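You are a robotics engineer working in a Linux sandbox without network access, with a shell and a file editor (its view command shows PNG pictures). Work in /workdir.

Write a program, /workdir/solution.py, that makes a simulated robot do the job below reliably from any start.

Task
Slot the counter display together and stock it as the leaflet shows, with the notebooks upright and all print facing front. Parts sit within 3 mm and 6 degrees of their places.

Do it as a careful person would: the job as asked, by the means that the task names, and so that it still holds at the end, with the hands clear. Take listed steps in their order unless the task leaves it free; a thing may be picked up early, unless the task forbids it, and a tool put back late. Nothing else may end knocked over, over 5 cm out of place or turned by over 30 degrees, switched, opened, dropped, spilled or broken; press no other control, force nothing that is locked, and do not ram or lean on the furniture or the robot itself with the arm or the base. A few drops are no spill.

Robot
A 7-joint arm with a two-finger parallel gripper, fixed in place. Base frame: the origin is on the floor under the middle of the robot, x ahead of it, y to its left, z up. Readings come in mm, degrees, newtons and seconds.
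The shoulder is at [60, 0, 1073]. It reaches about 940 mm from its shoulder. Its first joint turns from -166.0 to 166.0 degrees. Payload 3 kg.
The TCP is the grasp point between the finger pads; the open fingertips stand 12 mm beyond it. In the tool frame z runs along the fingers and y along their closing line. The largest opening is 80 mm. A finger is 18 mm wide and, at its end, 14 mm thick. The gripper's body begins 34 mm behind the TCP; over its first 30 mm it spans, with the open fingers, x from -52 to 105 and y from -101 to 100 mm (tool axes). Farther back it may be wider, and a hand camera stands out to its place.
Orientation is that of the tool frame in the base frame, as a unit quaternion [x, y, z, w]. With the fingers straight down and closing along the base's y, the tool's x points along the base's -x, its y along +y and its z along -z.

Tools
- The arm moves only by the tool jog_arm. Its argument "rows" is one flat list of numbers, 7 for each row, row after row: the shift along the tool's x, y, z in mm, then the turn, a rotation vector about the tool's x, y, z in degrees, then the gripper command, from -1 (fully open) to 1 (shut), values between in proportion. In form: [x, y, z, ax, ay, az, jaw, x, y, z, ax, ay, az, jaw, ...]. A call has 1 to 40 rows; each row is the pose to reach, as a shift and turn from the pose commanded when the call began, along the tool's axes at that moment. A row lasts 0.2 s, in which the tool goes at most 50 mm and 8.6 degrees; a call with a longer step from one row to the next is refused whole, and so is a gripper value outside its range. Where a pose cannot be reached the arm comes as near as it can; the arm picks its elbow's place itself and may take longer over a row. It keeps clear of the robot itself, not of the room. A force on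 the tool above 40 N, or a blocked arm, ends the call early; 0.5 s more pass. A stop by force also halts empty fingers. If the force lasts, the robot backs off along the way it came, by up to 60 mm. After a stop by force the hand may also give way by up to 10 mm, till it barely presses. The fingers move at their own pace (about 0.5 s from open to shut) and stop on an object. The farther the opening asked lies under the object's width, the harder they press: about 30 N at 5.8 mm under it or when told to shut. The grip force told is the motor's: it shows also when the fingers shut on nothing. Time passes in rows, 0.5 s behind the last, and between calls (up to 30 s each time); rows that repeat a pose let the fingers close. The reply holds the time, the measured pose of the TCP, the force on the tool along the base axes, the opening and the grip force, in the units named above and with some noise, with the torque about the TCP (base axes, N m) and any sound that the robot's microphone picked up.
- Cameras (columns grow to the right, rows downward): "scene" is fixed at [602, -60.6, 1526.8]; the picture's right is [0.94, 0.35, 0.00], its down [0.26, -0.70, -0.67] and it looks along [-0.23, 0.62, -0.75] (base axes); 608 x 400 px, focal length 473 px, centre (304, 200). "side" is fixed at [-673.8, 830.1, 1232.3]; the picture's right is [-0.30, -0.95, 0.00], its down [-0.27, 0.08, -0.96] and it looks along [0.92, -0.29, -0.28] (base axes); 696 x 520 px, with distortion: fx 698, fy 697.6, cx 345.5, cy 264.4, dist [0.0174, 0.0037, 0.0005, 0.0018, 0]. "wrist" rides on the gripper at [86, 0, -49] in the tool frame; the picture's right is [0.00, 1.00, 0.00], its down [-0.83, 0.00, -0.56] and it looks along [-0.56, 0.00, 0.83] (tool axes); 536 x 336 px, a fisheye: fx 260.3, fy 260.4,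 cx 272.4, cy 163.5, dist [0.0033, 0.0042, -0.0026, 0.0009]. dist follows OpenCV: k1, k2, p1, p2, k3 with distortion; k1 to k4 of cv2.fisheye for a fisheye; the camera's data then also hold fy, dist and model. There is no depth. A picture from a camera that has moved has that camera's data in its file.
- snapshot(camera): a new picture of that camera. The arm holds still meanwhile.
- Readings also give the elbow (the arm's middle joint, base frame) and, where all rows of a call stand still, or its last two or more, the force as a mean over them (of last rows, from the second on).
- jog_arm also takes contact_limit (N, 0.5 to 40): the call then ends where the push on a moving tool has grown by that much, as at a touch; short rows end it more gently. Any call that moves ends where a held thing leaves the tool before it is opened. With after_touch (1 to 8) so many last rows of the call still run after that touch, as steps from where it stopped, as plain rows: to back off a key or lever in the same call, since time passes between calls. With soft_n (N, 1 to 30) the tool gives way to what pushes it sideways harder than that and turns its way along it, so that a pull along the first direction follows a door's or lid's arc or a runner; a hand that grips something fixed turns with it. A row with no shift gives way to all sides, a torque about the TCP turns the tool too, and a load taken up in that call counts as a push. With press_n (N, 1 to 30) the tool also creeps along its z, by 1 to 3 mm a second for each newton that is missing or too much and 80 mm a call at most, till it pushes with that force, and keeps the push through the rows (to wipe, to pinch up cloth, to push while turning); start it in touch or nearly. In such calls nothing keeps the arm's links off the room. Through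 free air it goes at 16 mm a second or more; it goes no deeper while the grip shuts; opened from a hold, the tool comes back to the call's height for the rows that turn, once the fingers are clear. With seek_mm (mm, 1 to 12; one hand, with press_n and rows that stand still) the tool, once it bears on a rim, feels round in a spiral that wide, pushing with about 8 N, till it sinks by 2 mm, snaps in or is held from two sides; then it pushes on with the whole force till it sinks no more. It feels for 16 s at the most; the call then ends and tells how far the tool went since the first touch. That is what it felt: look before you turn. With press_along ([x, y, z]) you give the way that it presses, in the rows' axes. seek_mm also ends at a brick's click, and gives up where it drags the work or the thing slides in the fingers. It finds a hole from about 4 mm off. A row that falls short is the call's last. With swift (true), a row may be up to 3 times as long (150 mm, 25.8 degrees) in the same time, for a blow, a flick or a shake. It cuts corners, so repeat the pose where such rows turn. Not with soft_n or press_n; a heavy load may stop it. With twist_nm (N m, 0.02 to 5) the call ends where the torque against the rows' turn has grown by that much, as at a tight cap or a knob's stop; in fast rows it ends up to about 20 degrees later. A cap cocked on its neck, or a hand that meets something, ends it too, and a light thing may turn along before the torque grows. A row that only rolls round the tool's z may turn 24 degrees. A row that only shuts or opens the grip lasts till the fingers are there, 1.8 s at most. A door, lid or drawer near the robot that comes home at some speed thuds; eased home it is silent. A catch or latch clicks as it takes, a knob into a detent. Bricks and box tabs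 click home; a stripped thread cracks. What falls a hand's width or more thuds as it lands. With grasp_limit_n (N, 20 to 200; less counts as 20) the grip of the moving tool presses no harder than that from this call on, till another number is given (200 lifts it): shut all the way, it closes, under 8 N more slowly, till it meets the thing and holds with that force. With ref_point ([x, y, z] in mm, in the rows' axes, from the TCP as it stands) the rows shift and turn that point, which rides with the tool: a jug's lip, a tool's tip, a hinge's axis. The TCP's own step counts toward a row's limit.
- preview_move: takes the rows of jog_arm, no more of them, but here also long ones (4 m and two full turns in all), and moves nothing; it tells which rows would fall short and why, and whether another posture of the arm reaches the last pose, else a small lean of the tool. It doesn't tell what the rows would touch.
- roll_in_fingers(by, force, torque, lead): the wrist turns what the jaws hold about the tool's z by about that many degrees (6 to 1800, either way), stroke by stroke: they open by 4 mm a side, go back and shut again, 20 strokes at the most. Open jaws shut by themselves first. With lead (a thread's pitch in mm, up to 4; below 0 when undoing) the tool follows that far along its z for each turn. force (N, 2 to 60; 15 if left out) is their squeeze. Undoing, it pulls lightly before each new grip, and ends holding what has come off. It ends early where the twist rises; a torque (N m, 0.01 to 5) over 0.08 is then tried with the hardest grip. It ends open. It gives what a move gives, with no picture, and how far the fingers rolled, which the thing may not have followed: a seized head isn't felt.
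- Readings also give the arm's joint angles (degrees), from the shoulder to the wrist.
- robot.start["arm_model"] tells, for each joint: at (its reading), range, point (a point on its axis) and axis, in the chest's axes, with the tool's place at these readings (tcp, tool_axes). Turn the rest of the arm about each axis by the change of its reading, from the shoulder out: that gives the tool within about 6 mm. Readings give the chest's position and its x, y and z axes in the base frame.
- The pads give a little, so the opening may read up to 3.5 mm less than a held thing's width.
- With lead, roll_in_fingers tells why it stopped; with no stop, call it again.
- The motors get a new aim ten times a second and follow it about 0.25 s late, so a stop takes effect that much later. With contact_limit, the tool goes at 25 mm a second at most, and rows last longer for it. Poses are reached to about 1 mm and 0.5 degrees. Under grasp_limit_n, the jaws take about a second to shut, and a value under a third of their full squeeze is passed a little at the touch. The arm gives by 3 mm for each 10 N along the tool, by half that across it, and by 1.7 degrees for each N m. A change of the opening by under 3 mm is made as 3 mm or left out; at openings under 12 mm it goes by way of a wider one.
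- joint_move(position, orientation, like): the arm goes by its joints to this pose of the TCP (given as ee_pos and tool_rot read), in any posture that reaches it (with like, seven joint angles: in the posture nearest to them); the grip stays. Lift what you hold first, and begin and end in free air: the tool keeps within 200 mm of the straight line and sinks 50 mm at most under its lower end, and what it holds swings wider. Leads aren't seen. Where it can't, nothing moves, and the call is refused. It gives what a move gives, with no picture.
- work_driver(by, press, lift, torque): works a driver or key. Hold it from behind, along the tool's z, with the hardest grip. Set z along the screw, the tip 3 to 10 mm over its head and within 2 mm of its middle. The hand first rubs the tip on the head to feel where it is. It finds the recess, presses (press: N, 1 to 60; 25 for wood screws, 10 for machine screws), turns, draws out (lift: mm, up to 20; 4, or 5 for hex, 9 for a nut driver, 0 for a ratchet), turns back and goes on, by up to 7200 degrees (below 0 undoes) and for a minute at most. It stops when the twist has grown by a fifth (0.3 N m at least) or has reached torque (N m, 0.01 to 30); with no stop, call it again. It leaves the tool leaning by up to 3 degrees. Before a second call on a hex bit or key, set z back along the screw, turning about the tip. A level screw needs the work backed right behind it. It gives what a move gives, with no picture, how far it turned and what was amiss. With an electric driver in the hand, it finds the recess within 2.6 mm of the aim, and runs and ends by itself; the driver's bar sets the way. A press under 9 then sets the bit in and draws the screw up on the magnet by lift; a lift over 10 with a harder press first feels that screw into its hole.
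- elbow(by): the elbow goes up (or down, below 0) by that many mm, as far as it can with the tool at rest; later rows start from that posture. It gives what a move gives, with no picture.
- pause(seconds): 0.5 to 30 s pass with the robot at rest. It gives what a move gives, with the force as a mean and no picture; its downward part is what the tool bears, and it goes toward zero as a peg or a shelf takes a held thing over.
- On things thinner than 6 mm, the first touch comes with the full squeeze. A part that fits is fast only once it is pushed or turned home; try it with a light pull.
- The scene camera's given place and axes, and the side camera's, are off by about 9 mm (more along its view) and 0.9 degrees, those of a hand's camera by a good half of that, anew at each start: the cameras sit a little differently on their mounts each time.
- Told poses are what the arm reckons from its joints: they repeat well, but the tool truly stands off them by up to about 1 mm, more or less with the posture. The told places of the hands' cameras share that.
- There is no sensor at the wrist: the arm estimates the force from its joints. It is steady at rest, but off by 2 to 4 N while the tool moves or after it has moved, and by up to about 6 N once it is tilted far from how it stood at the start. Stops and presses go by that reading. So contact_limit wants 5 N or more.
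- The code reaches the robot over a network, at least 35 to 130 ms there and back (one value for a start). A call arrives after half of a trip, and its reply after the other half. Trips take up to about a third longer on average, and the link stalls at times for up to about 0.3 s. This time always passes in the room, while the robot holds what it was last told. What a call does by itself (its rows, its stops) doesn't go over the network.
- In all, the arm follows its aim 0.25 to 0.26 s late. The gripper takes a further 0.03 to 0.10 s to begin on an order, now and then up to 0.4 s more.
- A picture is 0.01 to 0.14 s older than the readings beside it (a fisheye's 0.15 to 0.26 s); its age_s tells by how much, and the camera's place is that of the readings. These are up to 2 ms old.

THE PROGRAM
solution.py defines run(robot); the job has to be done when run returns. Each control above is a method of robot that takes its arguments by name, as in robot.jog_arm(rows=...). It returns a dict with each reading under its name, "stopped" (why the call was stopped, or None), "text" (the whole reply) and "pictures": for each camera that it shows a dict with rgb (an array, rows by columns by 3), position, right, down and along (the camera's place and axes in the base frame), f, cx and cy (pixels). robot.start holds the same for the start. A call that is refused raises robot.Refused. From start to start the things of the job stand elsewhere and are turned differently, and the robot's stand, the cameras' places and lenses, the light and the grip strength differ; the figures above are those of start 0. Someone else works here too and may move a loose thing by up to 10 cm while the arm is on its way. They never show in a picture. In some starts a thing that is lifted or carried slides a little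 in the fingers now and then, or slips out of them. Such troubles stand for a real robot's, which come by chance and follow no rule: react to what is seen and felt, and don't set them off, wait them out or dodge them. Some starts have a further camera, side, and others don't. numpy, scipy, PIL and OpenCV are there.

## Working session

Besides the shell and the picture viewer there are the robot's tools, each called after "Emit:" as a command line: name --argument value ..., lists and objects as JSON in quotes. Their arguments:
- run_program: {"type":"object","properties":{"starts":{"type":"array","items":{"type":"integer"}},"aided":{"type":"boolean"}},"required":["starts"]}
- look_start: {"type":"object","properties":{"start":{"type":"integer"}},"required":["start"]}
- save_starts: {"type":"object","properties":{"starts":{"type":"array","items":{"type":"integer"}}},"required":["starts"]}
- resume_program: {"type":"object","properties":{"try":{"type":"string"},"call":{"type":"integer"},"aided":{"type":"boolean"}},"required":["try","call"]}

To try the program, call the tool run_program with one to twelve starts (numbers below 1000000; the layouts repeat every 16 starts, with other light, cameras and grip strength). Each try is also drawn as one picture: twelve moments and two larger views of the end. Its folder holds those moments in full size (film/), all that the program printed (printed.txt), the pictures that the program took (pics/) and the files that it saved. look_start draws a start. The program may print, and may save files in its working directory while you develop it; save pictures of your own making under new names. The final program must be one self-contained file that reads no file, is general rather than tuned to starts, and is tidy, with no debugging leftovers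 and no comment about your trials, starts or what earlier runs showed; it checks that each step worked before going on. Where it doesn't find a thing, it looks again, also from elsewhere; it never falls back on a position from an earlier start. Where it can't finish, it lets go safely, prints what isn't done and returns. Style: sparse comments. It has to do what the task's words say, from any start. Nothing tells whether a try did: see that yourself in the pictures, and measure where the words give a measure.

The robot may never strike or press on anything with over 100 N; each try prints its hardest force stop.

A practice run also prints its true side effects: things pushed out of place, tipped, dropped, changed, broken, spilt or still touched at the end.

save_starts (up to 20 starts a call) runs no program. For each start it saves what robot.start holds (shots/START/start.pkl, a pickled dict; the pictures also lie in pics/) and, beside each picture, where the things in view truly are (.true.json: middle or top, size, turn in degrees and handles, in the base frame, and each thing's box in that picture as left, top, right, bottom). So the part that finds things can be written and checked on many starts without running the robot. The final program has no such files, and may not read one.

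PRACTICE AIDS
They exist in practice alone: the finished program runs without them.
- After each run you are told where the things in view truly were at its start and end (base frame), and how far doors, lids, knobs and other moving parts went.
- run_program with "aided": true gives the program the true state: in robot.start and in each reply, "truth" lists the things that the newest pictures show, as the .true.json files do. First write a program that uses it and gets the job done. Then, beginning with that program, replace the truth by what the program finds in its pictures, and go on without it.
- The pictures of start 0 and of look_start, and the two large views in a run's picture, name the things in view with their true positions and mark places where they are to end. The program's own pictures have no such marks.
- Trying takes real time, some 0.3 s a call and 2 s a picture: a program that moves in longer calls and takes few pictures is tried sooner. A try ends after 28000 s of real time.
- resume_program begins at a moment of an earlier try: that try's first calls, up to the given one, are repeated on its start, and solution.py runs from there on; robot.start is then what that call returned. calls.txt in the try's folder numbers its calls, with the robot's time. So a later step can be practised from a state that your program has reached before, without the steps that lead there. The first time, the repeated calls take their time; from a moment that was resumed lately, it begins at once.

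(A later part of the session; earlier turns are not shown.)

View /workdir/tmp/b.png

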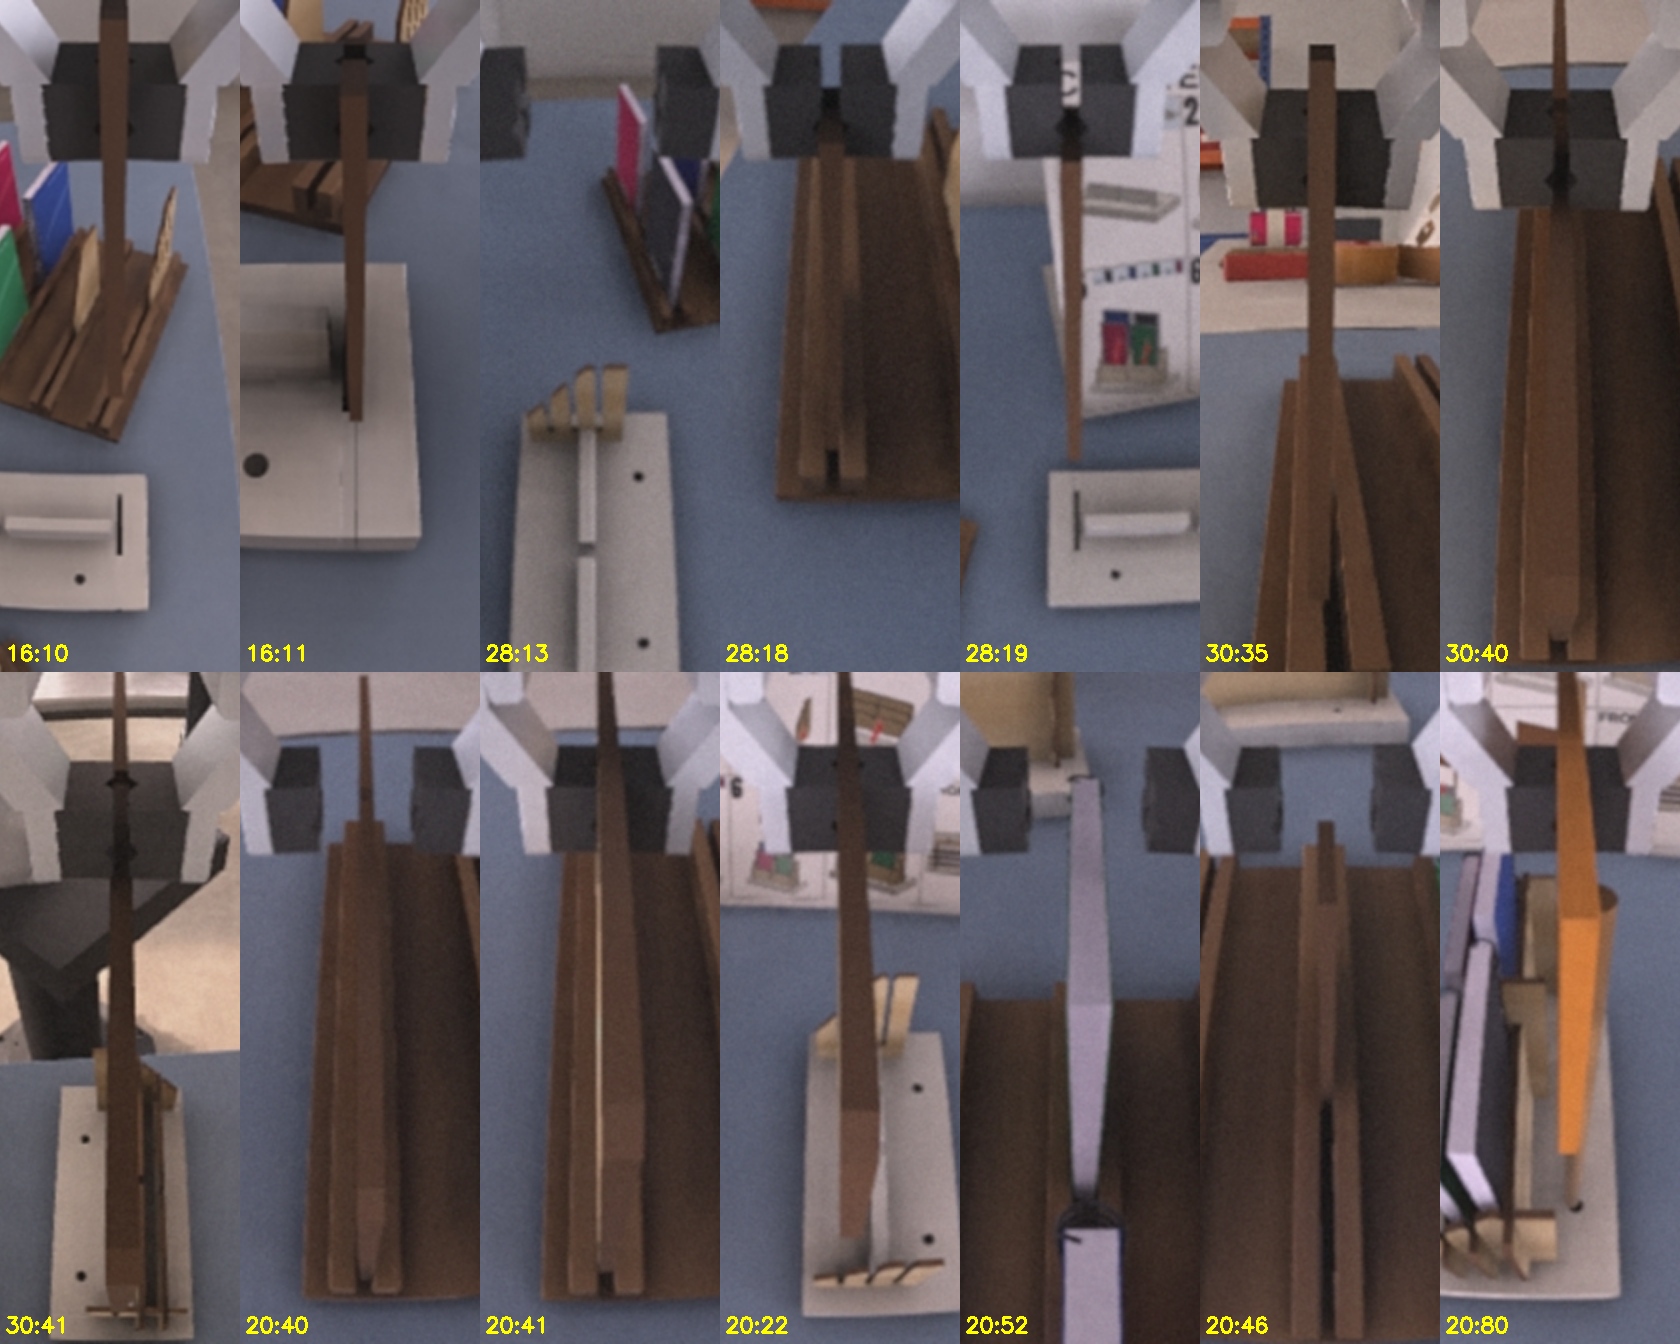

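View /workdir/tmp/a.png

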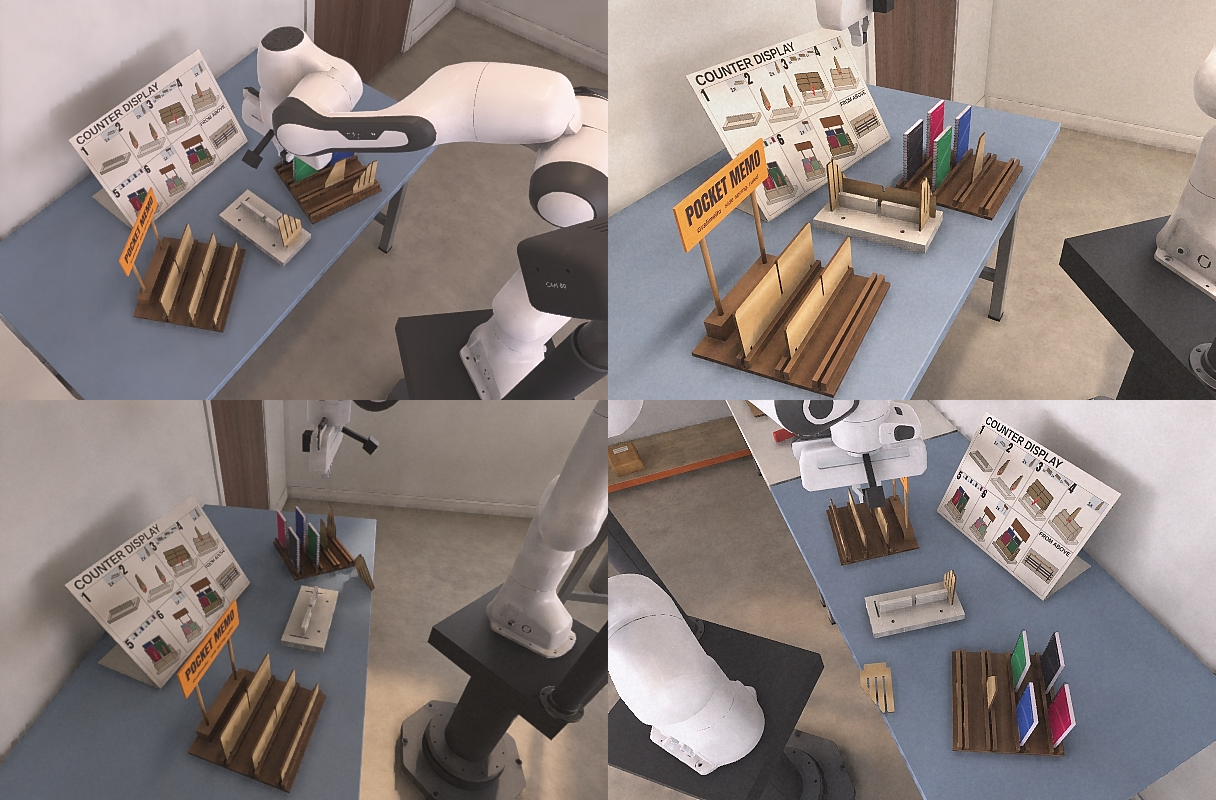

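```bash
cd /workdir/dev; wc -l p*.py; cat p1_geo.py p2_vis.py
```

```text
  299 p1_geo.py
  190 p2_vis.py
  137 p3_find.py
  182 p4_arm.py
  467 p5_job.py
 1275 total
"""Slots the counter display together and stocks it, guided by the wrist camera.

Lengths are mm and angles degrees. A part's own frame has x along its width, y through
its thickness (print faces -y) and z up from its foot.
"""
import functools
import itertools

import cv2
import numpy as np
from scipy.ndimage import gaussian_filter1d
from scipy.spatial import ConvexHull
from scipy.spatial.transform import Rotation

TABLE = 740.0
SHOULDER = np.array([60.0, 0.0, 1073.0])

# Colours as they look beside the table's, which gives the white balance.
COLOURS = {
    "table": (110, 114, 126), "plinth": (190, 172, 160), "slot": (55, 47, 43), "face": (205, 165, 124),
    "edge": (116, 86, 66), "holder": (86, 63, 50), "orange": (245, 155, 70), "post": (185, 143, 113),
    "green": (72, 145, 100), "blue": (70, 92, 168), "red": (172, 46, 84), "black": (60, 56, 61),
    "pages": (190, 174, 178), "paper": (225, 205, 198), "pad": (60, 57, 58), "finger": (190, 182, 184),
}
MATERIALS = list(COLOURS)
PALETTE = np.array(list(COLOURS.values()), np.float32)


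# ---------------------------------------------------------------- poses

def pose(shift=(0, 0, 0), turn=(0, 0, 0)):
    m = np.eye(4)
    m[:3, :3] = Rotation.from_rotvec(np.asarray(turn, float), degrees=True).as_matrix()
    m[:3, 3] = shift
    return m


def standing(x, y, z, yaw=0.0):
    return pose((x, y, z), (0, 0, yaw))


def inverse(m):
    return np.linalg.inv(m)


def carry(m, points):
    return np.asarray(points, float) @ m[:3, :3].T + m[:3, 3]


def twist(m):
    return np.r_[m[:3, 3], Rotation.from_matrix(m[:3, :3]).as_rotvec(degrees=True)]


def heading(m):
    return np.degrees(np.arctan2(m[1, 0], m[0, 0]))


def bearing(p):
    return np.degrees(np.arctan2(p[1] - SHOULDER[1], p[0] - SHOULDER[0]))


def radius(p):
    return np.hypot(p[0] - SHOULDER[0], p[1] - SHOULDER[1])


def polar(azimuth, r, z):
    a = np.radians(azimuth)
    return np.array([SHOULDER[0] + r * np.cos(a), SHOULDER[1] + r * np.sin(a), z])


def wrap(angle):
    return (angle + 180) % 360 - 180


def unit(v):
    return v / (np.linalg.norm(v, axis=-1, keepdims=True) + 1e-9)


# ---------------------------------------------------------------- shapes

class Solid:
    """A convex piece; its faces across y have one material, the others another."""
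    PLANES = 14

    def __init__(self, corners, face, rim=None):
        self.corners = np.array(corners, float)
        equations = ConvexHull(self.corners).equations
        planes = equations[np.unique(equations.round(3) + 0.0, axis=0, return_index=True)[1]]
        on = np.abs(self.corners @ planes[:, :3].T + planes[:, 3]) < 1e-3
        self.edges = [(self.corners[i], self.corners[j])
                      for i, j in itertools.combinations(range(len(on)), 2) if (on[i] & on[j]).sum() > 1]
        self.planes = planes[np.arange(self.PLANES) % len(planes)]
        self.material = np.where(np.abs(self.planes[:, 1]) > 0.99, MATERIALS.index(face), MATERIALS.index(rim or face))


def plate(outline, y=(-2, 2), face="face", rim="edge"):
    return Solid([(x, side, z) for x, z in outline for side in y], face, rim)


def block(x, y, z, face, rim=None):
    return Solid(list(itertools.product(x, y, z)), face, rim)


def peg(x, y, rings, material, sides=12):
    turns = (np.arange(sides) + 0.5) * 2 * np.pi / sides
    return Solid([(x + r * np.cos(a), y + r * np.sin(a), z) for r, z in rings for a in turns], material)


def mirrored(outline):
    return [[(side * x, z) for x, z in outline] for side in (-1, 1)]


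SLOT_X, SLOT_Y, HOLE_X, HOLE_Y, PLINTH_TOP = 90.0, -13.0, 60.0, 32.0, 22.0
PITCH, GAP = 17.0, 2.25
POST_Y = 5.75


def plinth_shape():
    top = (PLINTH_TOP, PLINTH_TOP + 0.02)
    solids = [block((-112, 112), (-55, 55), (0, PLINTH_TOP), "plinth")]
    for s in (-1, 1):
        solids += [block((s * 5, s * 84), (-9.5, 0.5), (PLINTH_TOP, 52), "plinth"),
                   block((s * SLOT_X - 2.3, s * SLOT_X + 2.3), (SLOT_Y - 25.3, SLOT_Y + 25.3), top, "slot"),
                   peg(s * HOLE_X, HOLE_Y, [(4.3, z) for z in top], "slot")]
    return solids


def side_shape():
    a, b = PITCH - GAP, PITCH + GAP
    return [plate(outline) for outline in (
        [(-23.5, 0), (23.5, 0), (25, 1.5), (25, 14), (-25, 14), (-25, 1.5)],
        [(-34, 14), (34, 14), (34, 34), (-34, 34)],
        [(-34, 34), (-b, 34), (-b, 68), (-b - 1, 72.6), (-34, 52)],
        [(-a, 34), (-GAP, 34), (-GAP, 93), (-GAP - 1, 98), (1 - a, 82.4), (-a, 76)],
        [(GAP, 34), (a, 34), (a, 113), (a - 1, 118), (10, 118), (GAP + 1, 107.9), (GAP, 102)],
        [(b, 34), (34, 34), (34, 118), (b + 1, 118), (b, 113)])]


def cross_shape(height):
    a, b = SLOT_X - GAP, SLOT_X + GAP
    outlines = [[(1 - a, 0), (a - 1, 0), (a, 4), (a, 20), (-a, 20), (-a, 4)],
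                [(-104, 20), (104, 20), (104, 36), (-104, 36)]]
    outlines += mirrored([(b + 1, 0), (104, 0), (104, 20), (b, 20), (b, 4)])
    outlines += mirrored([(GAP, 36), (104, 36), (104, height - 5), (99, height), (GAP + 1, height), (GAP, height - 4)])
    return [plate(outline) for outline in outlines]


def divider_shape():
    a, b = PITCH - GAP, PITCH + GAP
    outlines = [[(-30, 16), (30, 16), (30, 105), (0, 105), (-30, 40)]]
    outlines += mirrored([(b + 1, 0), (30, 0), (30, 16), (b, 16), (b, 4)])
    outlines += mirrored([(GAP + 1, 0), (a - 1, 0), (a, 4), (a, 16), (GAP, 16), (GAP, 4)])
    return [plate(outline) for outline in outlines]


def notebook_shape(colour):
    layers = ((-4.05, -3.7), colour), ((-3.7, 3.7), "pages"), ((3.7, 4.05), colour)
    return [block((-36, 40.3), y, (0, 127), material) for y, material in layers]


def header_shape():
    solids = [block((-95, 95), (-2 - POST_Y, 2 - POST_Y), (178, 244), "orange")]
    for x in (-HOLE_X, HOLE_X):
        solids += [peg(x, 0, [(3.9, 4), (3.9, 214)], "post", 8), peg(x, 0, [(2, 0), (3.9, 4)], "post", 8)]
    return solids


def holder_shape(grooves):
    solids = [block((-112, 112), (-110, 110), (0, 8), "holder")]
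    for y, width in grooves:
        solids += [block((-108, 108), (y + s * width / 2, y + s * (width / 2 + 8)), (8, 24), "holder") for s in (-1, 1)]
    return solids


def leaflet_shape():
    lean = pose(turn=(-30, 0, 0))
    return [Solid(carry(lean, list(itertools.product((-213, 213), (0, 3), (0, 305)))), "paper")]


def finger_shape(opening):
    solids, g = [], opening / 2
    for s in (-1, 1):
        shank = ((8.1, -6), (15, -6), (18, -21), (27, -21), (18, -40), (27, -40))
        solids += [block((-8.45, 8.45), (s * g, s * (g + 9.4)), (-5.95, 9.45), "pad"),
                   block((-8.45, 8.45), (s * (g + 9.4), s * (g + 14)), (-5.95, 9.45), "finger"),
                   Solid([(x, s * (g + y), z) for x in (-8.45, 8.45) for y, z in shank[:4]], "finger"),
                   Solid([(x, s * (g + y), z) for x in (-10, 10) for y, z in shank[2:]], "finger")]
    return solids


class Body:
    """A rigid thing, posed in its parent's frame. It may stand off its rest pose by about play."""

    def __init__(self, name, solids, parent=None, rest=None, play=(0.6, 0.3, 0.2, 1.5, 0.2, 0.2)):
        self.name, self.play = name, play
        self.put(parent, rest)
        self.reshape(solids)

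    def put(self, parent, rest):
        self.parent, self.rest, self.local = parent, rest, rest

    def reshape(self, solids):
        self.solids = solids
        self.planes = np.array([s.planes for s in solids])
        self.material = np.array([s.material for s in solids])
        self.corners = np.vstack([s.corners for s in solids])
        self.edges = np.array([(a, b) for s in solids for a, b in s.edges if np.linalg.norm(b - a) > 1.5])
        self.skin = self.surface()

    def edge_points(self, eye, spacing, near):
        """Points along the edges with their directions, about spacing radians apart as seen from eye or from near."""
        a, b = self.edges[:, 0], self.edges[:, 1]
        eye = carry(inverse(self.world), eye)
        angle = np.minimum(np.linalg.norm(unit(a - eye) - unit(b - eye), axis=1), np.linalg.norm(a - b, axis=1) / near) / spacing
        count = np.where(angle > 0.3, np.ceil(angle).astype(int) + 1, 0)
        edge = np.repeat(np.arange(len(a)), count)
        share = (np.arange(len(edge)) - (np.cumsum(count) - count)[edge] + 1) / (count[edge] + 1)
        return a[edge] + share[:, None] * (b - a)[edge], unit(b - a)[edge]

    def surface(self, spacing=7.0):
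        points = []
        for solid in self.solids:
            for a, b, c in solid.corners[ConvexHull(solid.corners).simplices]:
                n, m = (int(np.linalg.norm(d - a) / spacing * 2) + 1 for d in (b, c))
                u, v = np.meshgrid(np.linspace(0, 1, n + 1), np.linspace(0, 1, m + 1))
                points.append((a + u[..., None] * (b - a) + v[..., None] * (c - a))[u + v < 1.001])
        points = np.vstack(points)
        return points[np.unique(np.floor(points / spacing), axis=0, return_index=True)[1]]

    @property
    def world(self):
        return self.local if self.parent is None else self.parent.world @ self.local

    def within(self, other):
        return self is other or (self.parent is not None and self.parent.within(other))


def cast(bodies, origin, rays):
    """Follows unit rays to the first surface: its distance, body, material and normal."""
    down = np.minimum(rays[:, 2], -1e-3)
    depth = (TABLE - origin[2]) / down
    owner, material = np.full(len(rays), -1), np.zeros(len(rays), int)
    normal = np.tile([0.0, 0.0, 1.0], (len(rays), 1))
    for index, body in enumerate(bodies):
        m = body.world
        start, along = carry(inverse(m), origin), rays @ m[:3, :3] + 1e-12
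        t0, t1 = (body.corners.min(0) - start) / along, (body.corners.max(0) - start) / along
        near = np.flatnonzero(np.maximum(np.minimum(t0, t1).max(1), 0) <= np.maximum(t0, t1).min(1))
        if not len(near):
            continue
        slope = np.einsum("ni,spi->nsp", along[near], body.planes[..., :3])
        t = -(body.planes[..., :3] @ start + body.planes[..., 3]) / slope
        entries = np.where(slope < 0, t, -np.inf)
        entry = entries.max(2)
        entry[(entry <= 0) | (entry > np.where(slope > 0, t, np.inf).min(2))] = np.inf
        solid, row = entry.argmin(1), np.arange(len(near))
        first = entry[row, solid] < depth[near]
        hit, solid, row = near[first], solid[first], row[first]
        face = entries[row, solid].argmax(1)
        depth[hit], owner[hit], material[hit] = entry[row, solid], index, body.material[solid, face]
        normal[hit] = body.planes[solid, face, :3] @ m[:3, :3].T
    return depth, owner, material, normal


class Scene:
    """What is known of the work place."""

    def __init__(self):
        self.plinth = Body("plinth", plinth_shape())
        self.book_holder = Body("book holder", holder_shape([(-90, 4.8), (-35, 4.8), (25, 9.6), (90, 9.6)]))
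        self.board_holder = Body("board holder", holder_shape([(-90, 4.8), (-35, 4.8), (25, 4.8)])
                                 + [block((-80, 80), (75.5, 105), (8, 40), "holder")])
        self.leaflet = Body("leaflet", leaflet_shape())
        self.hand, self.opening = Body("hand", finger_shape(0)), -1
        books, boards = self.book_holder, self.board_holder
        self.sides = [Body("side board", side_shape(), books, standing(x, -90, 8)) for x in (-58, 58)]
        self.divider = Body("divider", divider_shape(), books, standing(0, -35, 8))
        self.notebooks = [Body(colour + " notebook", notebook_shape(colour), books, standing(x, y, 8), (1.5, 1, 0.2, 1.5, 0.2, 1))
                          for colour, x, y in (("green", -57, 25), ("blue", 57, 25), ("black", -57, 90), ("red", 57, 90))]
        self.boards = [Body(name + " cross board", cross_shape(height), boards, standing(0, y, 8))
                       for name, height, y in (("low", 48, -90), ("medium", 74, -35), ("tall", 100, 25))]
        self.header = Body("header", header_shape(), boards, standing(0, 90, 8), (1, 1, 1, 1.5, 0.3, 0.5))
        self.parts = self.sides + self.boards + [self.divider] + self.notebooks + [self.header]
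        self.bases = [self.plinth, books, boards, self.leaflet]

    def set_hand(self, where, opening):
        if opening != self.opening:
            self.hand.reshape(finger_shape(opening))
            out = np.abs(self.hand.edges[..., 1]).max(1) - opening / 2
            self.hand.edges = self.hand.edges[(out > 1) & (out < 10)]  # only the pads' outer edges are sharp
            self.opening = opening
        self.hand.local = where

    def known(self):
        return [b for b in self.bases + self.parts + [self.hand]
                if b.local is not None and (b.parent is None or b.parent.local is not None)]

    def group(self, base):
        return [b for b in self.bases + self.parts if b.within(base)]


# ---------------------------------------------------------------- seeing

class Lens:
    """The wrist camera's error on its mount, as a pose in the camera's frame."""

    def __init__(self):
        self.local, self.rest = np.eye(4), None


class View:
    """One picture of the wrist camera, with the pose of the hand that took it."""

    def __init__(self, picture, lens, hand, opening):
        self.image = picture["rgb"].astype(np.float32)
        self.lens, self.hand, self.opening = lens, hand, opening
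        self.told = pose(picture["position"])
        u, _, vt = np.linalg.svd(np.array([picture["right"], picture["down"], picture["along"]], float).T)
        self.told[:3, :3] = u @ vt
        self.focal = np.array([picture["f"], picture.get("fy", picture["f"])])
        self.centre = np.array([picture["cx"], picture["cy"]])
        self.dist = picture["dist"]

    @property
    def camera(self):
        return self.told @ self.lens.local

    def project(self, points):
        q = carry(inverse(self.camera), points)
        r = np.hypot(q[..., 0], q[..., 1]) + 1e-9
        angle = np.arctan2(r, q[..., 2])
        bent = angle * np.polyval(list(self.dist[::-1]) + [1], np.minimum(angle, 1.3) ** 2)
        return q[..., :2] * (bent / r)[..., None] * self.focal + self.centre

    def inside(self, uv, margin=4):
        height, width = self.image.shape[:2]
        in_circle = np.linalg.norm((uv - self.centre) / self.focal, axis=-1) < 1.02
        return in_circle & (uv > margin).all(-1) & (uv < (width - 1 - margin, height - 1 - margin)).all(-1)

    def sample(self, uv, image=None):
        uv = uv.astype(np.float32)
        return cv2.remap(self.image if image is None else image, uv[..., 0], uv[..., 1], cv2.INTER_LINEAR,
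                         borderMode=cv2.BORDER_REPLICATE)


class Edges:
    """The edges that some bodies should show in a view, and the picture's profile across each.

    Offsets are in pixels, which are widened for what is closer than NEAR unless the hand holds it.
    """
    STEP, NEAR = 0.25, 140.0

    def __init__(self, scene, view, bodies, reach):
        self.view, self.bodies, self.hand = view, bodies, scene.hand
        scene.set_hand(view.hand, view.opening)
        eye, pixel = view.camera[:3, 3], 1 / view.focal[0]
        near = np.array([1 if b.within(scene.hand) else self.NEAR for b in bodies])
        samples = [b.edge_points(eye, 4 * pixel, n) for b, n in zip(bodies, near)]
        self.owner = np.concatenate([np.full(len(p), k) for k, (p, _) in enumerate(samples)])
        self.local = np.vstack([p for p, _ in samples])
        tangent = np.vstack([t @ b.world[:3, :3].T for b, (_, t) in zip(bodies, samples)])
        points = self.points()
        across = np.cross(unit(points - eye), tangent)
        keep = np.flatnonzero(view.inside(view.project(points)) & (np.linalg.norm(across, axis=1) > 0.1))
        points, across, tangent = points[keep], unit(across[keep]), tangent[keep]

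        distance, rays, known = np.linalg.norm(points - eye, axis=1), unit(points - eye), scene.known()
        scale = np.maximum(near[self.owner[keep]] / distance, 1)[:, None]
        seen = cast(known, eye, rays)[0] > distance - 0.5
        sides = (cast(known, eye, unit(rays + k * pixel * scale * across)) for k in (-0.9, 0.9))
        depths, _, materials, normals = zip(*sides)
        seen &= np.abs(np.array(depths) - distance).min(0) < 6 * pixel * scale[:, 0] * distance
        left, right = (PALETTE[m] * (0.78 + 0.22 * n[:, 2:].clip(-0.5, 1)) for m, n in zip(materials, normals))
        crease = materials[0] == materials[1]
        change = np.where(crease[:, None], 0.2 * left * ((normals[0] * normals[1]).sum(1) < 0.6)[:, None], right - left)
        contrast = np.linalg.norm(change, axis=1) / ((left + right).mean(1) / 2 + 15)
        use = seen & (contrast > 0.2)
        self.owner, self.local = self.owner[keep[use]], self.local[keep[use]]
        points, across, tangent, change, contrast, crease, scale = (
            v[use] for v in (points, across, tangent, change, contrast, crease, scale))
        self.weight = np.minimum(contrast / 0.8, 1)

        self.uv = view.project(points)
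        along = unit(view.project(points + 0.1 * tangent) - self.uv)
        normal = along[:, ::-1] * (-1, 1)
        normal *= np.sign(((view.project(points + 0.1 * across) - self.uv) * normal).sum(1))[:, None]
        self.normal, self.offsets = normal / scale, np.arange(-reach - 3, reach + 3.01, self.STEP)
        self.slope = self.strength = np.zeros((0, len(self.offsets)))
        if len(points):
            track = self.uv[:, None] + self.offsets[:, None] * (normal * scale)[:, None]
            profile = sum(view.sample(track + k * along[:, None]) for k in (-0.8, 0, 0.8)) / 3
            gradient = gaussian_filter1d(profile, 0.6 / self.STEP, axis=1, order=1) / self.STEP
            level = gaussian_filter1d(profile.mean(2), 1.5 / self.STEP, axis=1) + 15
            self.slope = (gradient * unit(change)[:, None]).sum(2)
            self.slope[crease] = np.abs(self.slope[crease])
            agreement = (self.slope / (np.linalg.norm(gradient, axis=2) + 1e-3)).clip(0, 1)
            self.strength = (self.slope * agreement / level / contrast[:, None] / 0.2).clip(0, 1) * view.inside(track, 1)

    def points(self):
        self.hand.local, points = self.view.hand, np.zeros_like(self.local)
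        for k, body in enumerate(self.bodies):
            points[self.owner == k] = carry(body.world, self.local[self.owner == k])
        return points

    def shifts(self):
        return ((self.view.project(self.points()) - self.uv) * self.normal).sum(1)

    def jacobian(self, thing, pivot):
        """Pixels across each edge for each mm and degree that a body, or the lens, moves in its frame."""
        points = self.points()
        if isinstance(thing, Lens):
            frame, follows = self.view.camera, -np.ones(len(points))
        else:
            frame, follows = thing.world @ pose(pivot), np.array([b.within(thing) for b in self.bodies])[self.owner]
        here = self.view.project(points)
        slopes = np.stack([((self.view.project(points + 0.01 * axis) - here) * self.normal).sum(1) * 100
                           for axis in frame[:3, :3].T], 1)
        arms = carry(inverse(frame), points)
        return np.c_[slopes, np.radians(np.cross(arms, slopes))] * follows[:, None]

    def match(self, window):
        """The nearest fitting edge in the picture for each point: its offset and how sure it is."""
        slope, expected = self.slope, self.shifts()
        peak = np.zeros(slope.shape, bool)
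        peak[:, 1:-1] = (slope[:, 1:-1] >= slope[:, :-2]) & (slope[:, 1:-1] > slope[:, 2:])
        away = (self.offsets - expected[:, None]) / window
        best = (peak * self.strength * np.exp(-away ** 2 / 2) * (np.abs(away) < 2)).argmax(1).clip(1, slope.shape[1] - 2)
        row = np.arange(len(best))
        a, b, c = (slope[row, best + k] for k in (-1, 0, 1))
        found = self.offsets[best] + self.STEP * (0.5 * (a - c) / np.minimum(a - 2 * b + c, -1e-6)).clip(-1, 1)
        sure = self.strength[row, best] * peak[row, best] * (np.abs(away[row, best]) < 2)
        return found, np.where(sure > 0.2, sure, 0)

    def support(self, body=None):
        """The share of the expected edges that the picture shows where they should be."""
        found, sure = self.match(1.0)
        weight = self.weight * (1 if body is None else self.owner == self.bodies.index(body))
        good = (sure > 0.25) & (np.abs(found - self.shifts()) < 0.9)
        return (weight * good).sum() / (weight.sum() + 2)


def nudge(thing, step, pivot=(0, 0, 0)):
    thing.local = thing.local @ pose(pivot) @ pose(step[:3], step[3:]) @ pose(-np.asarray(pivot))


def search(scene, view, body, spans, pivot=(0, 0, 0), reach=24):
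    """Moves a body to where its edges fit best, within spans of shift and turn."""
    edges = Edges(scene, view, scene.group(body), reach)
    if len(edges.uv) < 8:
        return
    pick = np.linspace(0, len(edges.uv) - 1, min(len(edges.uv), 500)).astype(int)
    jacobian = edges.jacobian(body, pivot)[pick]
    pixels = np.sqrt((jacobian ** 2).mean(0)) * spans
    axes = [np.linspace(-s, s, 2 * int(np.clip(np.ceil(n / 0.9), 1, 14)) + 1) if s else [0] for s, n in zip(spans, pixels)]
    steps = np.array(list(itertools.product(*axes)), np.float32)
    strength = gaussian_filter1d(edges.strength[pick], 0.5 / edges.STEP, axis=1) * edges.weight[pick, None]
    strength[:, [0, -1]] = 0
    index = np.rint((steps @ jacobian.T.astype(np.float32) - edges.offsets[0]) / edges.STEP).astype(np.int32)
    score = strength[np.arange(len(pick)), index.clip(0, len(edges.offsets) - 1)].sum(1)
    score *= 1 - 0.04 * np.linalg.norm(steps / np.maximum(spans, 1e-6), axis=1)
    nudge(body, steps[score.argmax()], pivot)


def offset(thing, pivot=(0, 0, 0)):
    """How far a part is shifted at pivot, and turned, from its rest pose."""
    return twist(pose(-np.asarray(pivot)) @ inverse(thing.rest) @ thing.local @ pose(pivot))


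def refine(scene, views, freedom, windows=(2.0, 1.0, 0.7), pivot=(0, 0, 0), also=()):
    """Fits poses to the edges in the views. freedom gives each thing's likely error in shift and turn."""
    things = list(freedom)
    bodies = [b for b in scene.known() if any(b.within(t) for t in things)] + list(also)
    sigma = np.maximum(np.concatenate([freedom[t] for t in things]), 1e-3)
    total = np.concatenate([np.zeros(6) if t.rest is None else offset(t, pivot) for t in things])
    for window in windows:
        sets = [Edges(scene, view, bodies, 2 * window + 1) for view in views]
        jacobian = np.vstack([np.hstack([e.jacobian(t, pivot) for t in things]) for e in sets])
        matches = [e.match(window) for e in sets]
        gap = np.concatenate([found for found, _ in matches])
        weight = np.concatenate([sure * e.weight for (_, sure), e in zip(matches, sets)])
        step = np.zeros(len(sigma))
        for _ in range(6):
            w = weight / (1 + ((gap - jacobian @ step) / (0.5 * window)) ** 2) / 0.6 ** 2
            normal = jacobian.T @ (jacobian * w[:, None]) + np.diag(sigma ** -2)
            step = np.linalg.solve(normal, jacobian.T @ (w * gap) - total / sigma ** 2)
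        total += step
        for thing, part in zip(things, step.reshape(-1, 6)):
            nudge(thing, part, pivot)
    return sets
```

```bash
cd /workdir/dev; cat p3_find.py p4_arm.py
```

```text
TONE = np.array([[1, 1, 1], [3, 0, -3], [-1.5, 3, -1.5]], np.float32) / 3
KINDS = {"edge": "holder", "face": "holder", "post": "holder", "pages": "plinth", "slot": "plinth"}
CELL = 6.0
MOUNT = (4, 4, 7, 0.6, 0.6, 0.6)


def tones(view):
    """Log brightness and two log colour ratios of each pixel, taken against the table's, and how washed out it is."""
    image = cv2.GaussianBlur(view.image, (0, 0), 0.8)
    logs = np.log(image + 8) @ TONE.T
    ring = np.array([[polar(a, r, TABLE) for r in range(380, 900, 15)] for a in range(0, 360, 2)])
    uv = view.project(ring)
    ground = view.sample(uv, logs)[view.inside(uv)]
    table = np.median(ground[ground[:, 1] <= np.quantile(ground[:, 1], 0.25)], 0)
    for _ in range(3):
        table = np.median(ground[(np.abs(ground - table) <= (0.6, 0.07, 0.07)).all(1)], 0)
    return logs - table, ((image.mean(2) - 230) / 15).clip(0, 1)


def likenesses(view):
    """For each kind of surface, how much each pixel looks like it, from 0 to 1."""
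    tone, washed = tones(view)
    likes = {}
    for kind in ("table", "plinth", "holder", "orange", "green", "blue", "red", "black"):
        centre = TONE @ np.log((np.array(COLOURS[kind]) + 8) / (np.array(COLOURS["table"]) + 8))
        darker, lighter = {"table": (-0.6, 0.3), "holder": (-0.2, 0.7), "plinth": (-0.2, 0.1)}.get(kind, (-0.5, 0))
        away, hue = tone - centre, centre * (0, 1, 1)
        away -= away[..., :1].clip(darker, lighter) * (1, 0.1 * (kind == "table"), 0)
        away -= (away @ hue / (hue @ hue + 1e-6)).clip(-0.1, 0.3)[..., None] * hue
        spread = np.array([0.35, 0.07, 0.05]) + np.array([0, 0.1, 0.1]) * np.linalg.norm(hue)
        likes[kind] = np.exp(-0.5 * ((away / spread) ** 2).sum(-1)) * (1 - washed) + washed * (kind == "plinth")
    total = sum(likes.values()) + 0.1
    likes = {kind: (1.1 * like / total).astype(np.float32) for kind, like in likes.items()}
    busy = cv2.blur(np.abs(tone[..., 0] - cv2.blur(tone[..., 0], (7, 7))), (21, 21))
    likes["paper"] = (1.3 * cv2.blur(likes["plinth"], (5, 5)) * (busy / 0.06).clip(0, 1)).astype(np.float32)
    return likes


def unhidden(scene, view, base):
    """A mask of the pixels where base could show."""
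    scene.set_hand(view.hand, view.opening)
    covered = np.zeros(view.image.shape[:2], np.uint8)
    for body in (b for b in scene.known() if b.within(scene.hand) or (base is scene.leaflet and b is not base)):
        for solid in body.solids:
            outline = cv2.convexHull(view.project(carry(body.world, solid.corners)).astype(np.int32))
            cv2.fillConvexPoly(covered, outline, 1)
    return 1 - cv2.dilate(covered, np.ones((9, 9), np.uint8)).astype(np.float32)


def template(scene, base, eye):
    """Points on a standing thing and on the table round it, with what each should look like from eye."""
    bodies = scene.group(base)
    lo, hi = base.corners.min(0) - 10, base.corners.max(0) + 10
    ring = [(x, y, 0) for x in np.linspace(lo[0], hi[0], 25) for y in (lo[1], hi[1])]
    ring += [(x, y, 0) for y in np.linspace(lo[1], hi[1], 25) for x in (lo[0], hi[0])]
    if base is scene.leaflet:
        ring = [p for p in ring if p[1] < 100]
    points = np.vstack([carry(b.world, b.skin) for b in bodies] + [carry(base.world, ring)])
    if base is scene.leaflet:
        points = points[points[:, 2] < TABLE + 130]
    distance = np.linalg.norm(points - eye, axis=1)
    depth, _, material, _ = cast(bodies, eye, unit(points - eye))
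    kinds = np.array([KINDS.get(m, m) for m in MATERIALS])[material]
    seen = np.abs(depth - distance) < 1
    seen[:-len(ring)] &= kinds[:-len(ring)] != "table"
    local, entries = carry(inverse(base.world), points), []
    for kind in np.unique(kinds[seen]):
        mine = local[seen & (kinds == kind)]
        count = min(len(mine), 60 if kind == "table" else int(4 * np.sqrt(len(mine))))
        entries += [(kind, p) for p in mine[np.random.default_rng(0).permutation(len(mine))[:count]]]
    return entries


def candidates(scene, views, base, entries, centre, span, count):
    """The best few places and headings on the table for a template."""
    half, margin = int(span / CELL), int(270 / CELL)
    ticks = np.arange(-half - margin, half + margin + 1) * CELL
    grid = np.stack(np.meshgrid(centre[0] + ticks, centre[1] + ticks, indexing="ij"), -1)
    likes, masks = [likenesses(v) for v in views], [unhidden(scene, v, base) for v in views]

    @functools.cache
    def projected(level):
        points = np.dstack([grid, np.full(grid.shape[:2], TABLE + level)])
        return [(uv, v.inside(uv) * v.sample(uv, mask)) for v, mask in zip(views, masks) for uv in [v.project(points)]]

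    @functools.cache
    def chart(kind, level):
        levels = (0, 24) if kind == "table" else (level,)  # a thing hides the table behind its foot
        total = sum(np.max([v.sample(projected(z)[k][0], likes[k][kind]) for z in levels], 0) * projected(level)[k][1]
                    for k, v in enumerate(views))
        return ((total + 0.03) / (sum(seen for _, seen in projected(level)) + 0.1)).astype(np.float32)

    places = np.array([p for _, p in entries])
    _, groups, counts = np.unique([kind for kind, _ in entries], return_inverse=True, return_counts=True)
    yaws, size = np.arange(0, 360, 5), 2 * half + 1
    score = np.zeros((len(yaws), size, size), np.float32)
    for layer, yaw in zip(score, yaws):
        cells = np.rint(carry(standing(0, 0, 0, yaw), places)[:, :2] / CELL).astype(int) + margin
        sums = np.zeros((len(counts), size, size), np.float32)
        for (kind, p), group, (i, j) in zip(entries, groups, cells):
            sums[group] += chart(kind, round(p[2] / 12) * 12)[i:i + size, j:j + size]
        layer += np.exp(np.average(np.log(sums / counts[:, None, None] + 0.1), 0, counts)) - 0.1
        if base is scene.leaflet:  # it is set up to be read from the robot's side
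            layer *= np.abs(wrap(bearing(grid[margin:-margin, margin:-margin].transpose(2, 0, 1)) - yaw - 90)) < 45
    found = []
    for _ in range(count):
        k, i, j = np.unravel_index(score.argmax(), score.shape)
        found.append((score[k, i, j], standing(*grid[i + margin, j + margin], TABLE, yaws[k])))
        score[(k + np.arange(-2, 3)) % len(yaws), max(i - 3, 0):i + 4, max(j - 3, 0):j + 4] = 0
    return found


def find(scene, views, base, calibrated=True):
    """Searches the views for a thing that stands on the table; tells whether it was found."""
    before, lens = base.local, views[0].lens
    if before is None:
        base.local = standing(0, 0, TABLE)
        eye = np.array([0, 0 if base is scene.plinth else -300 if base is scene.leaflet else -150, TABLE + 420])
        centre, span = np.mean([v.hand[:2, 3] for v in views], 0), 620
    else:
        eye, centre, span = views[-1].camera[:3, 3], before[:2, 3], 170
    mount, results = lens.local, []
    for colour_score, guess in candidates(scene, views, base, template(scene, base, eye), centre, span, 8):
        base.local = guess
        view = min(views, key=lambda v: np.linalg.norm(v.project(guess[:3, 3] + (0, 0, 30)) - v.centre))
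        search(scene, view, base, (14, 14, 0, 0, 0, 6))
        freedom = {base: (10, 10, 0, 0, 0, 5)} | ({} if calibrated else {lens: MOUNT})
        edges, = refine(scene, [view], freedom, (3, 2, 1))
        results.append((edges.support(), colour_score, base.local))
        lens.local = mount
    support, colour_score, best = max(results, key=lambda r: r[0] + r[1])
    note("find", base.name, [r[:2] for r in results])  #D
    found = support > 0.5 and colour_score > 0.4
    base.local = best if found else before
    return found


# ---------------------------------------------------------------- moving

DOWN = np.diag([-1.0, 1, -1, 1])
STRETCH = 706.0
HAND_BOXES = np.array([
    [(-28, -101, -107), (28, 101, -34)],   # body
    [(-55, -25, -85), (-28, 25, -45)],
    [(75, -18, -82), (113, 18, -44)],      # camera
    [(28, -15, -95), (95, 15, -68)],
    [(-48, -90, -165), (48, 90, -107)],    # last link
], float)


class Trouble(Exception):
    """A step went wrong; it may be tried again."""


class Dropped(Trouble):
    """The held part has slipped out of the fingers."""


def pointing_down(position, yaw, lean=0.0):
    """A hand pose whose camera looks towards yaw; lean swings the fingers that way."""
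    return standing(*position, yaw) @ pose(turn=(0, -lean, 0)) @ DOWN


def shifted(m, x=0.0, y=0.0, z=0.0):
    return pose((x, y, z)) @ m


def coordinates(hand):
    """Azimuth, radius, height, yaw from the azimuth, and tilt: smooth to move in for this arm."""
    axis = np.cross((0, 0, -1), hand[:3, 2])
    tilt = unit(axis) * np.degrees(np.arctan2(np.linalg.norm(axis), -hand[2, 2]))
    yaw, azimuth = heading(pose(turn=-tilt) @ hand @ DOWN), bearing(hand[:3, 3])
    return np.r_[azimuth, radius(hand[:3, 3]), hand[2, 3], wrap(yaw - azimuth - 45) + 45,
                 carry(standing(0, 0, 0, -yaw), tilt)[:2]]


def from_coordinates(c):
    return standing(*polar(*c[:3]), c[0] + c[3]) @ pose(turn=(c[4], c[5], 0)) @ DOWN


def between(start, goal, step, eased=False):
    """Poses from start (left out) to goal, at most step mm or a fifth as many degrees apart."""
    a, b = coordinates(start), coordinates(goal)
    d = b - a
    length = np.linalg.norm([np.radians(d[0]) * max(a[1], b[1]), d[1], d[2]])
    count = max(1, int(np.ceil(max(length / step, np.linalg.norm([d[0] + d[3], d[4], d[5]]) * 5 / step))))
    speeds = np.r_[0.3, 0.7, np.ones(count - 2), 0.7, 0.3] if eased and count > 2 else np.ones(count)
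    return [from_coordinates(a + d * share) for share in np.cumsum(speeds) / speeds.sum()]


def links(hand):
    """Where the flange, wrist and elbow would be with the elbow up."""
    axis = hand[:3, 2]
    flange = hand[:3, 3] - 207 * axis
    forearm = flange - SHOULDER
    for _ in range(3):
        wrist = flange - 88 * unit(forearm - forearm @ axis * axis)
        span, way = np.linalg.norm(wrist - SHOULDER), unit(wrist - SHOULDER)
        along = (327 ** 2 - 393 ** 2 + span ** 2) / (2 * span)
        elbow = SHOULDER + along * way + np.sqrt(max(327 ** 2 - along ** 2, 0)) * unit((0, 0, 1) - way[2] * way)
        forearm = wrist - elbow
    return flange, wrist, elbow


def in_reach(hand):
    flange, wrist, _ = links(hand)
    x, y, _ = (wrist - flange) @ hand[:3, :3]
    turns = wrap(np.degrees(np.arctan2(y, x)) - 45), coordinates(hand)[3] - 45
    return np.linalg.norm(wrist - SHOULDER) < STRETCH and np.abs(turns).max() < 154


def pulled_in(hand):
    """The pose, drawn towards the robot as far as the arm's length asks."""
    c = coordinates(hand)
    while np.linalg.norm(links(from_coordinates(c))[1] - SHOULDER) > STRETCH - 12 and c[1] > 300:
        c[1] -= 8
    return from_coordinates(c)


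def box_distance(points, lo, hi):
    out = np.maximum(lo - points, points - hi)
    return (np.linalg.norm(out.clip(0), axis=-1) + out.max(-1).clip(None, 0)).min(initial=99)


def clearance(hand, cloud, load=None):
    """How far the hand, the wrist and a load (body, pose in the hand) stay from the points."""
    near = cloud[np.linalg.norm(cloud - hand[:3, 3], axis=1) < 380]
    gaps = [box_distance(carry(inverse(hand), near)[:, None], HAND_BOXES[:, 0], HAND_BOXES[:, 1])]
    for a, b in itertools.pairwise(links(hand)):
        along = ((near - a) @ (b - a) / ((b - a) @ (b - a))).clip(0, 1)
        gaps.append(np.linalg.norm(near - a - along[:, None] * (b - a), axis=1).min(initial=999) - 62)
    if load:
        body, local = load
        gaps.append(box_distance(carry(inverse(hand @ local), near), body.corners.min(0), body.corners.max(0)) + 4)
    return min(gaps)


def way_clearance(poses, cloud, load=None, enough=-99):
    least = 99
    for hand in [poses[0]] + [h for a, b in itertools.pairwise(poses) for h in between(a, b, 16)]:
        least = min(least, clearance(hand, cloud, load) if in_reach(hand) else -99)
        if least <= enough:
            break
    return least


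def way_out(low, height, cloud, load=None):
    """The clearest way from a pose among the things up to the travelling height, and its clearance."""
    wanted = min(clearance(low, cloud, load) - 1, 18)
    best, best_gap = [low], -99
    sidesteps = [(0, 0)] + [(d, a) for d in (35, 70, 110) for a in range(0, 360, 45)]
    for distance, angle in sidesteps:
        a = np.radians(coordinates(low)[[0, 3]].sum() + angle)
        aside = shifted(low, distance * np.cos(a), distance * np.sin(a))
        top = pulled_in(shifted(aside, z=max(height - low[2, 3], 0)))
        way = [low] + [aside] * (distance > 0) + [top]
        gap = way_clearance(way, cloud, load, best_gap + 3)
        if gap > best_gap + 3:
            best, best_gap = way, gap
        if best_gap >= wanted:
            break
    return best, best_gap


class Arm:
    def __init__(self, robot):
        self.robot, self.reading = robot, robot.start
        self.lens, self.fix, self.jaw = Lens(), np.eye(4), -1.0
        self.mount = inverse(self.read_pose()) @ View(robot.start["pictures"]["wrist"], self.lens, None, 0).told

    def read_pose(self):
        m = pose(self.reading["ee_pos"])
        m[:3, :3] = Rotation.from_quat(self.reading["tool_rot"]).as_matrix()
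        return m

    @property
    def pose(self):
        """The hand's pose, made to agree with the camera's in the last picture."""
        return self.read_pose() @ self.fix

    @property
    def opening(self):
        return self.reading["opening"]

    def look(self):
        view = View(self.robot.snapshot(camera="wrist")["pictures"]["wrist"], self.lens, None, self.opening)
        view.hand, view.read = view.told @ inverse(self.mount), self.read_pose()
        self.fix = inverse(view.read) @ view.hand
        return view

    def follow(self, poses, **options):
        """Runs through the poses; tells whether nothing stopped the arm."""
        while poses:
            here = self.pose
            turned = [abs((coordinates(p) - coordinates(here))[[0, 3]].sum()) > 150 for p in poses[:39]]
            count = turned.index(True) if any(turned) else len(turned)
            part, poses = poses[:count], poses[count:]
            rows = [np.r_[twist(inverse(here) @ p), self.jaw] for p in part + part[-1:]]
            self.reading = self.robot.jog_arm(rows=np.ravel(rows).tolist(), **options)
            if self.reading["stopped"] or "out of reach" in self.reading["text"]:
                note("stop", self.reading["stopped"] or "out of reach", self.reading["ee_pos"], self.reading["wrist_force"])  #D
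                return False
        return True

    def move(self, *goals, step=40):
        way = [p for a, b in itertools.pairwise((self.pose,) + goals) for p in between(a, b, step, eased=True)]
        if not self.follow(way):
            raise Trouble(self.reading["stopped"] or "out of reach")

    def feel(self, *goals, force=7):
        """Moves slowly until something is touched; tells whether the goal was reached without a touch."""
        way = [p for a, b in itertools.pairwise((self.pose,) + goals) for p in between(a, b, 4)]
        return self.follow(way, contact_limit=force)

    def grip(self, opening):
        self.jaw = 1 - opening / 40
        self.reading = self.robot.jog_arm(rows=[0, 0, 0, 0, 0, 0, self.jaw] * 3)
```

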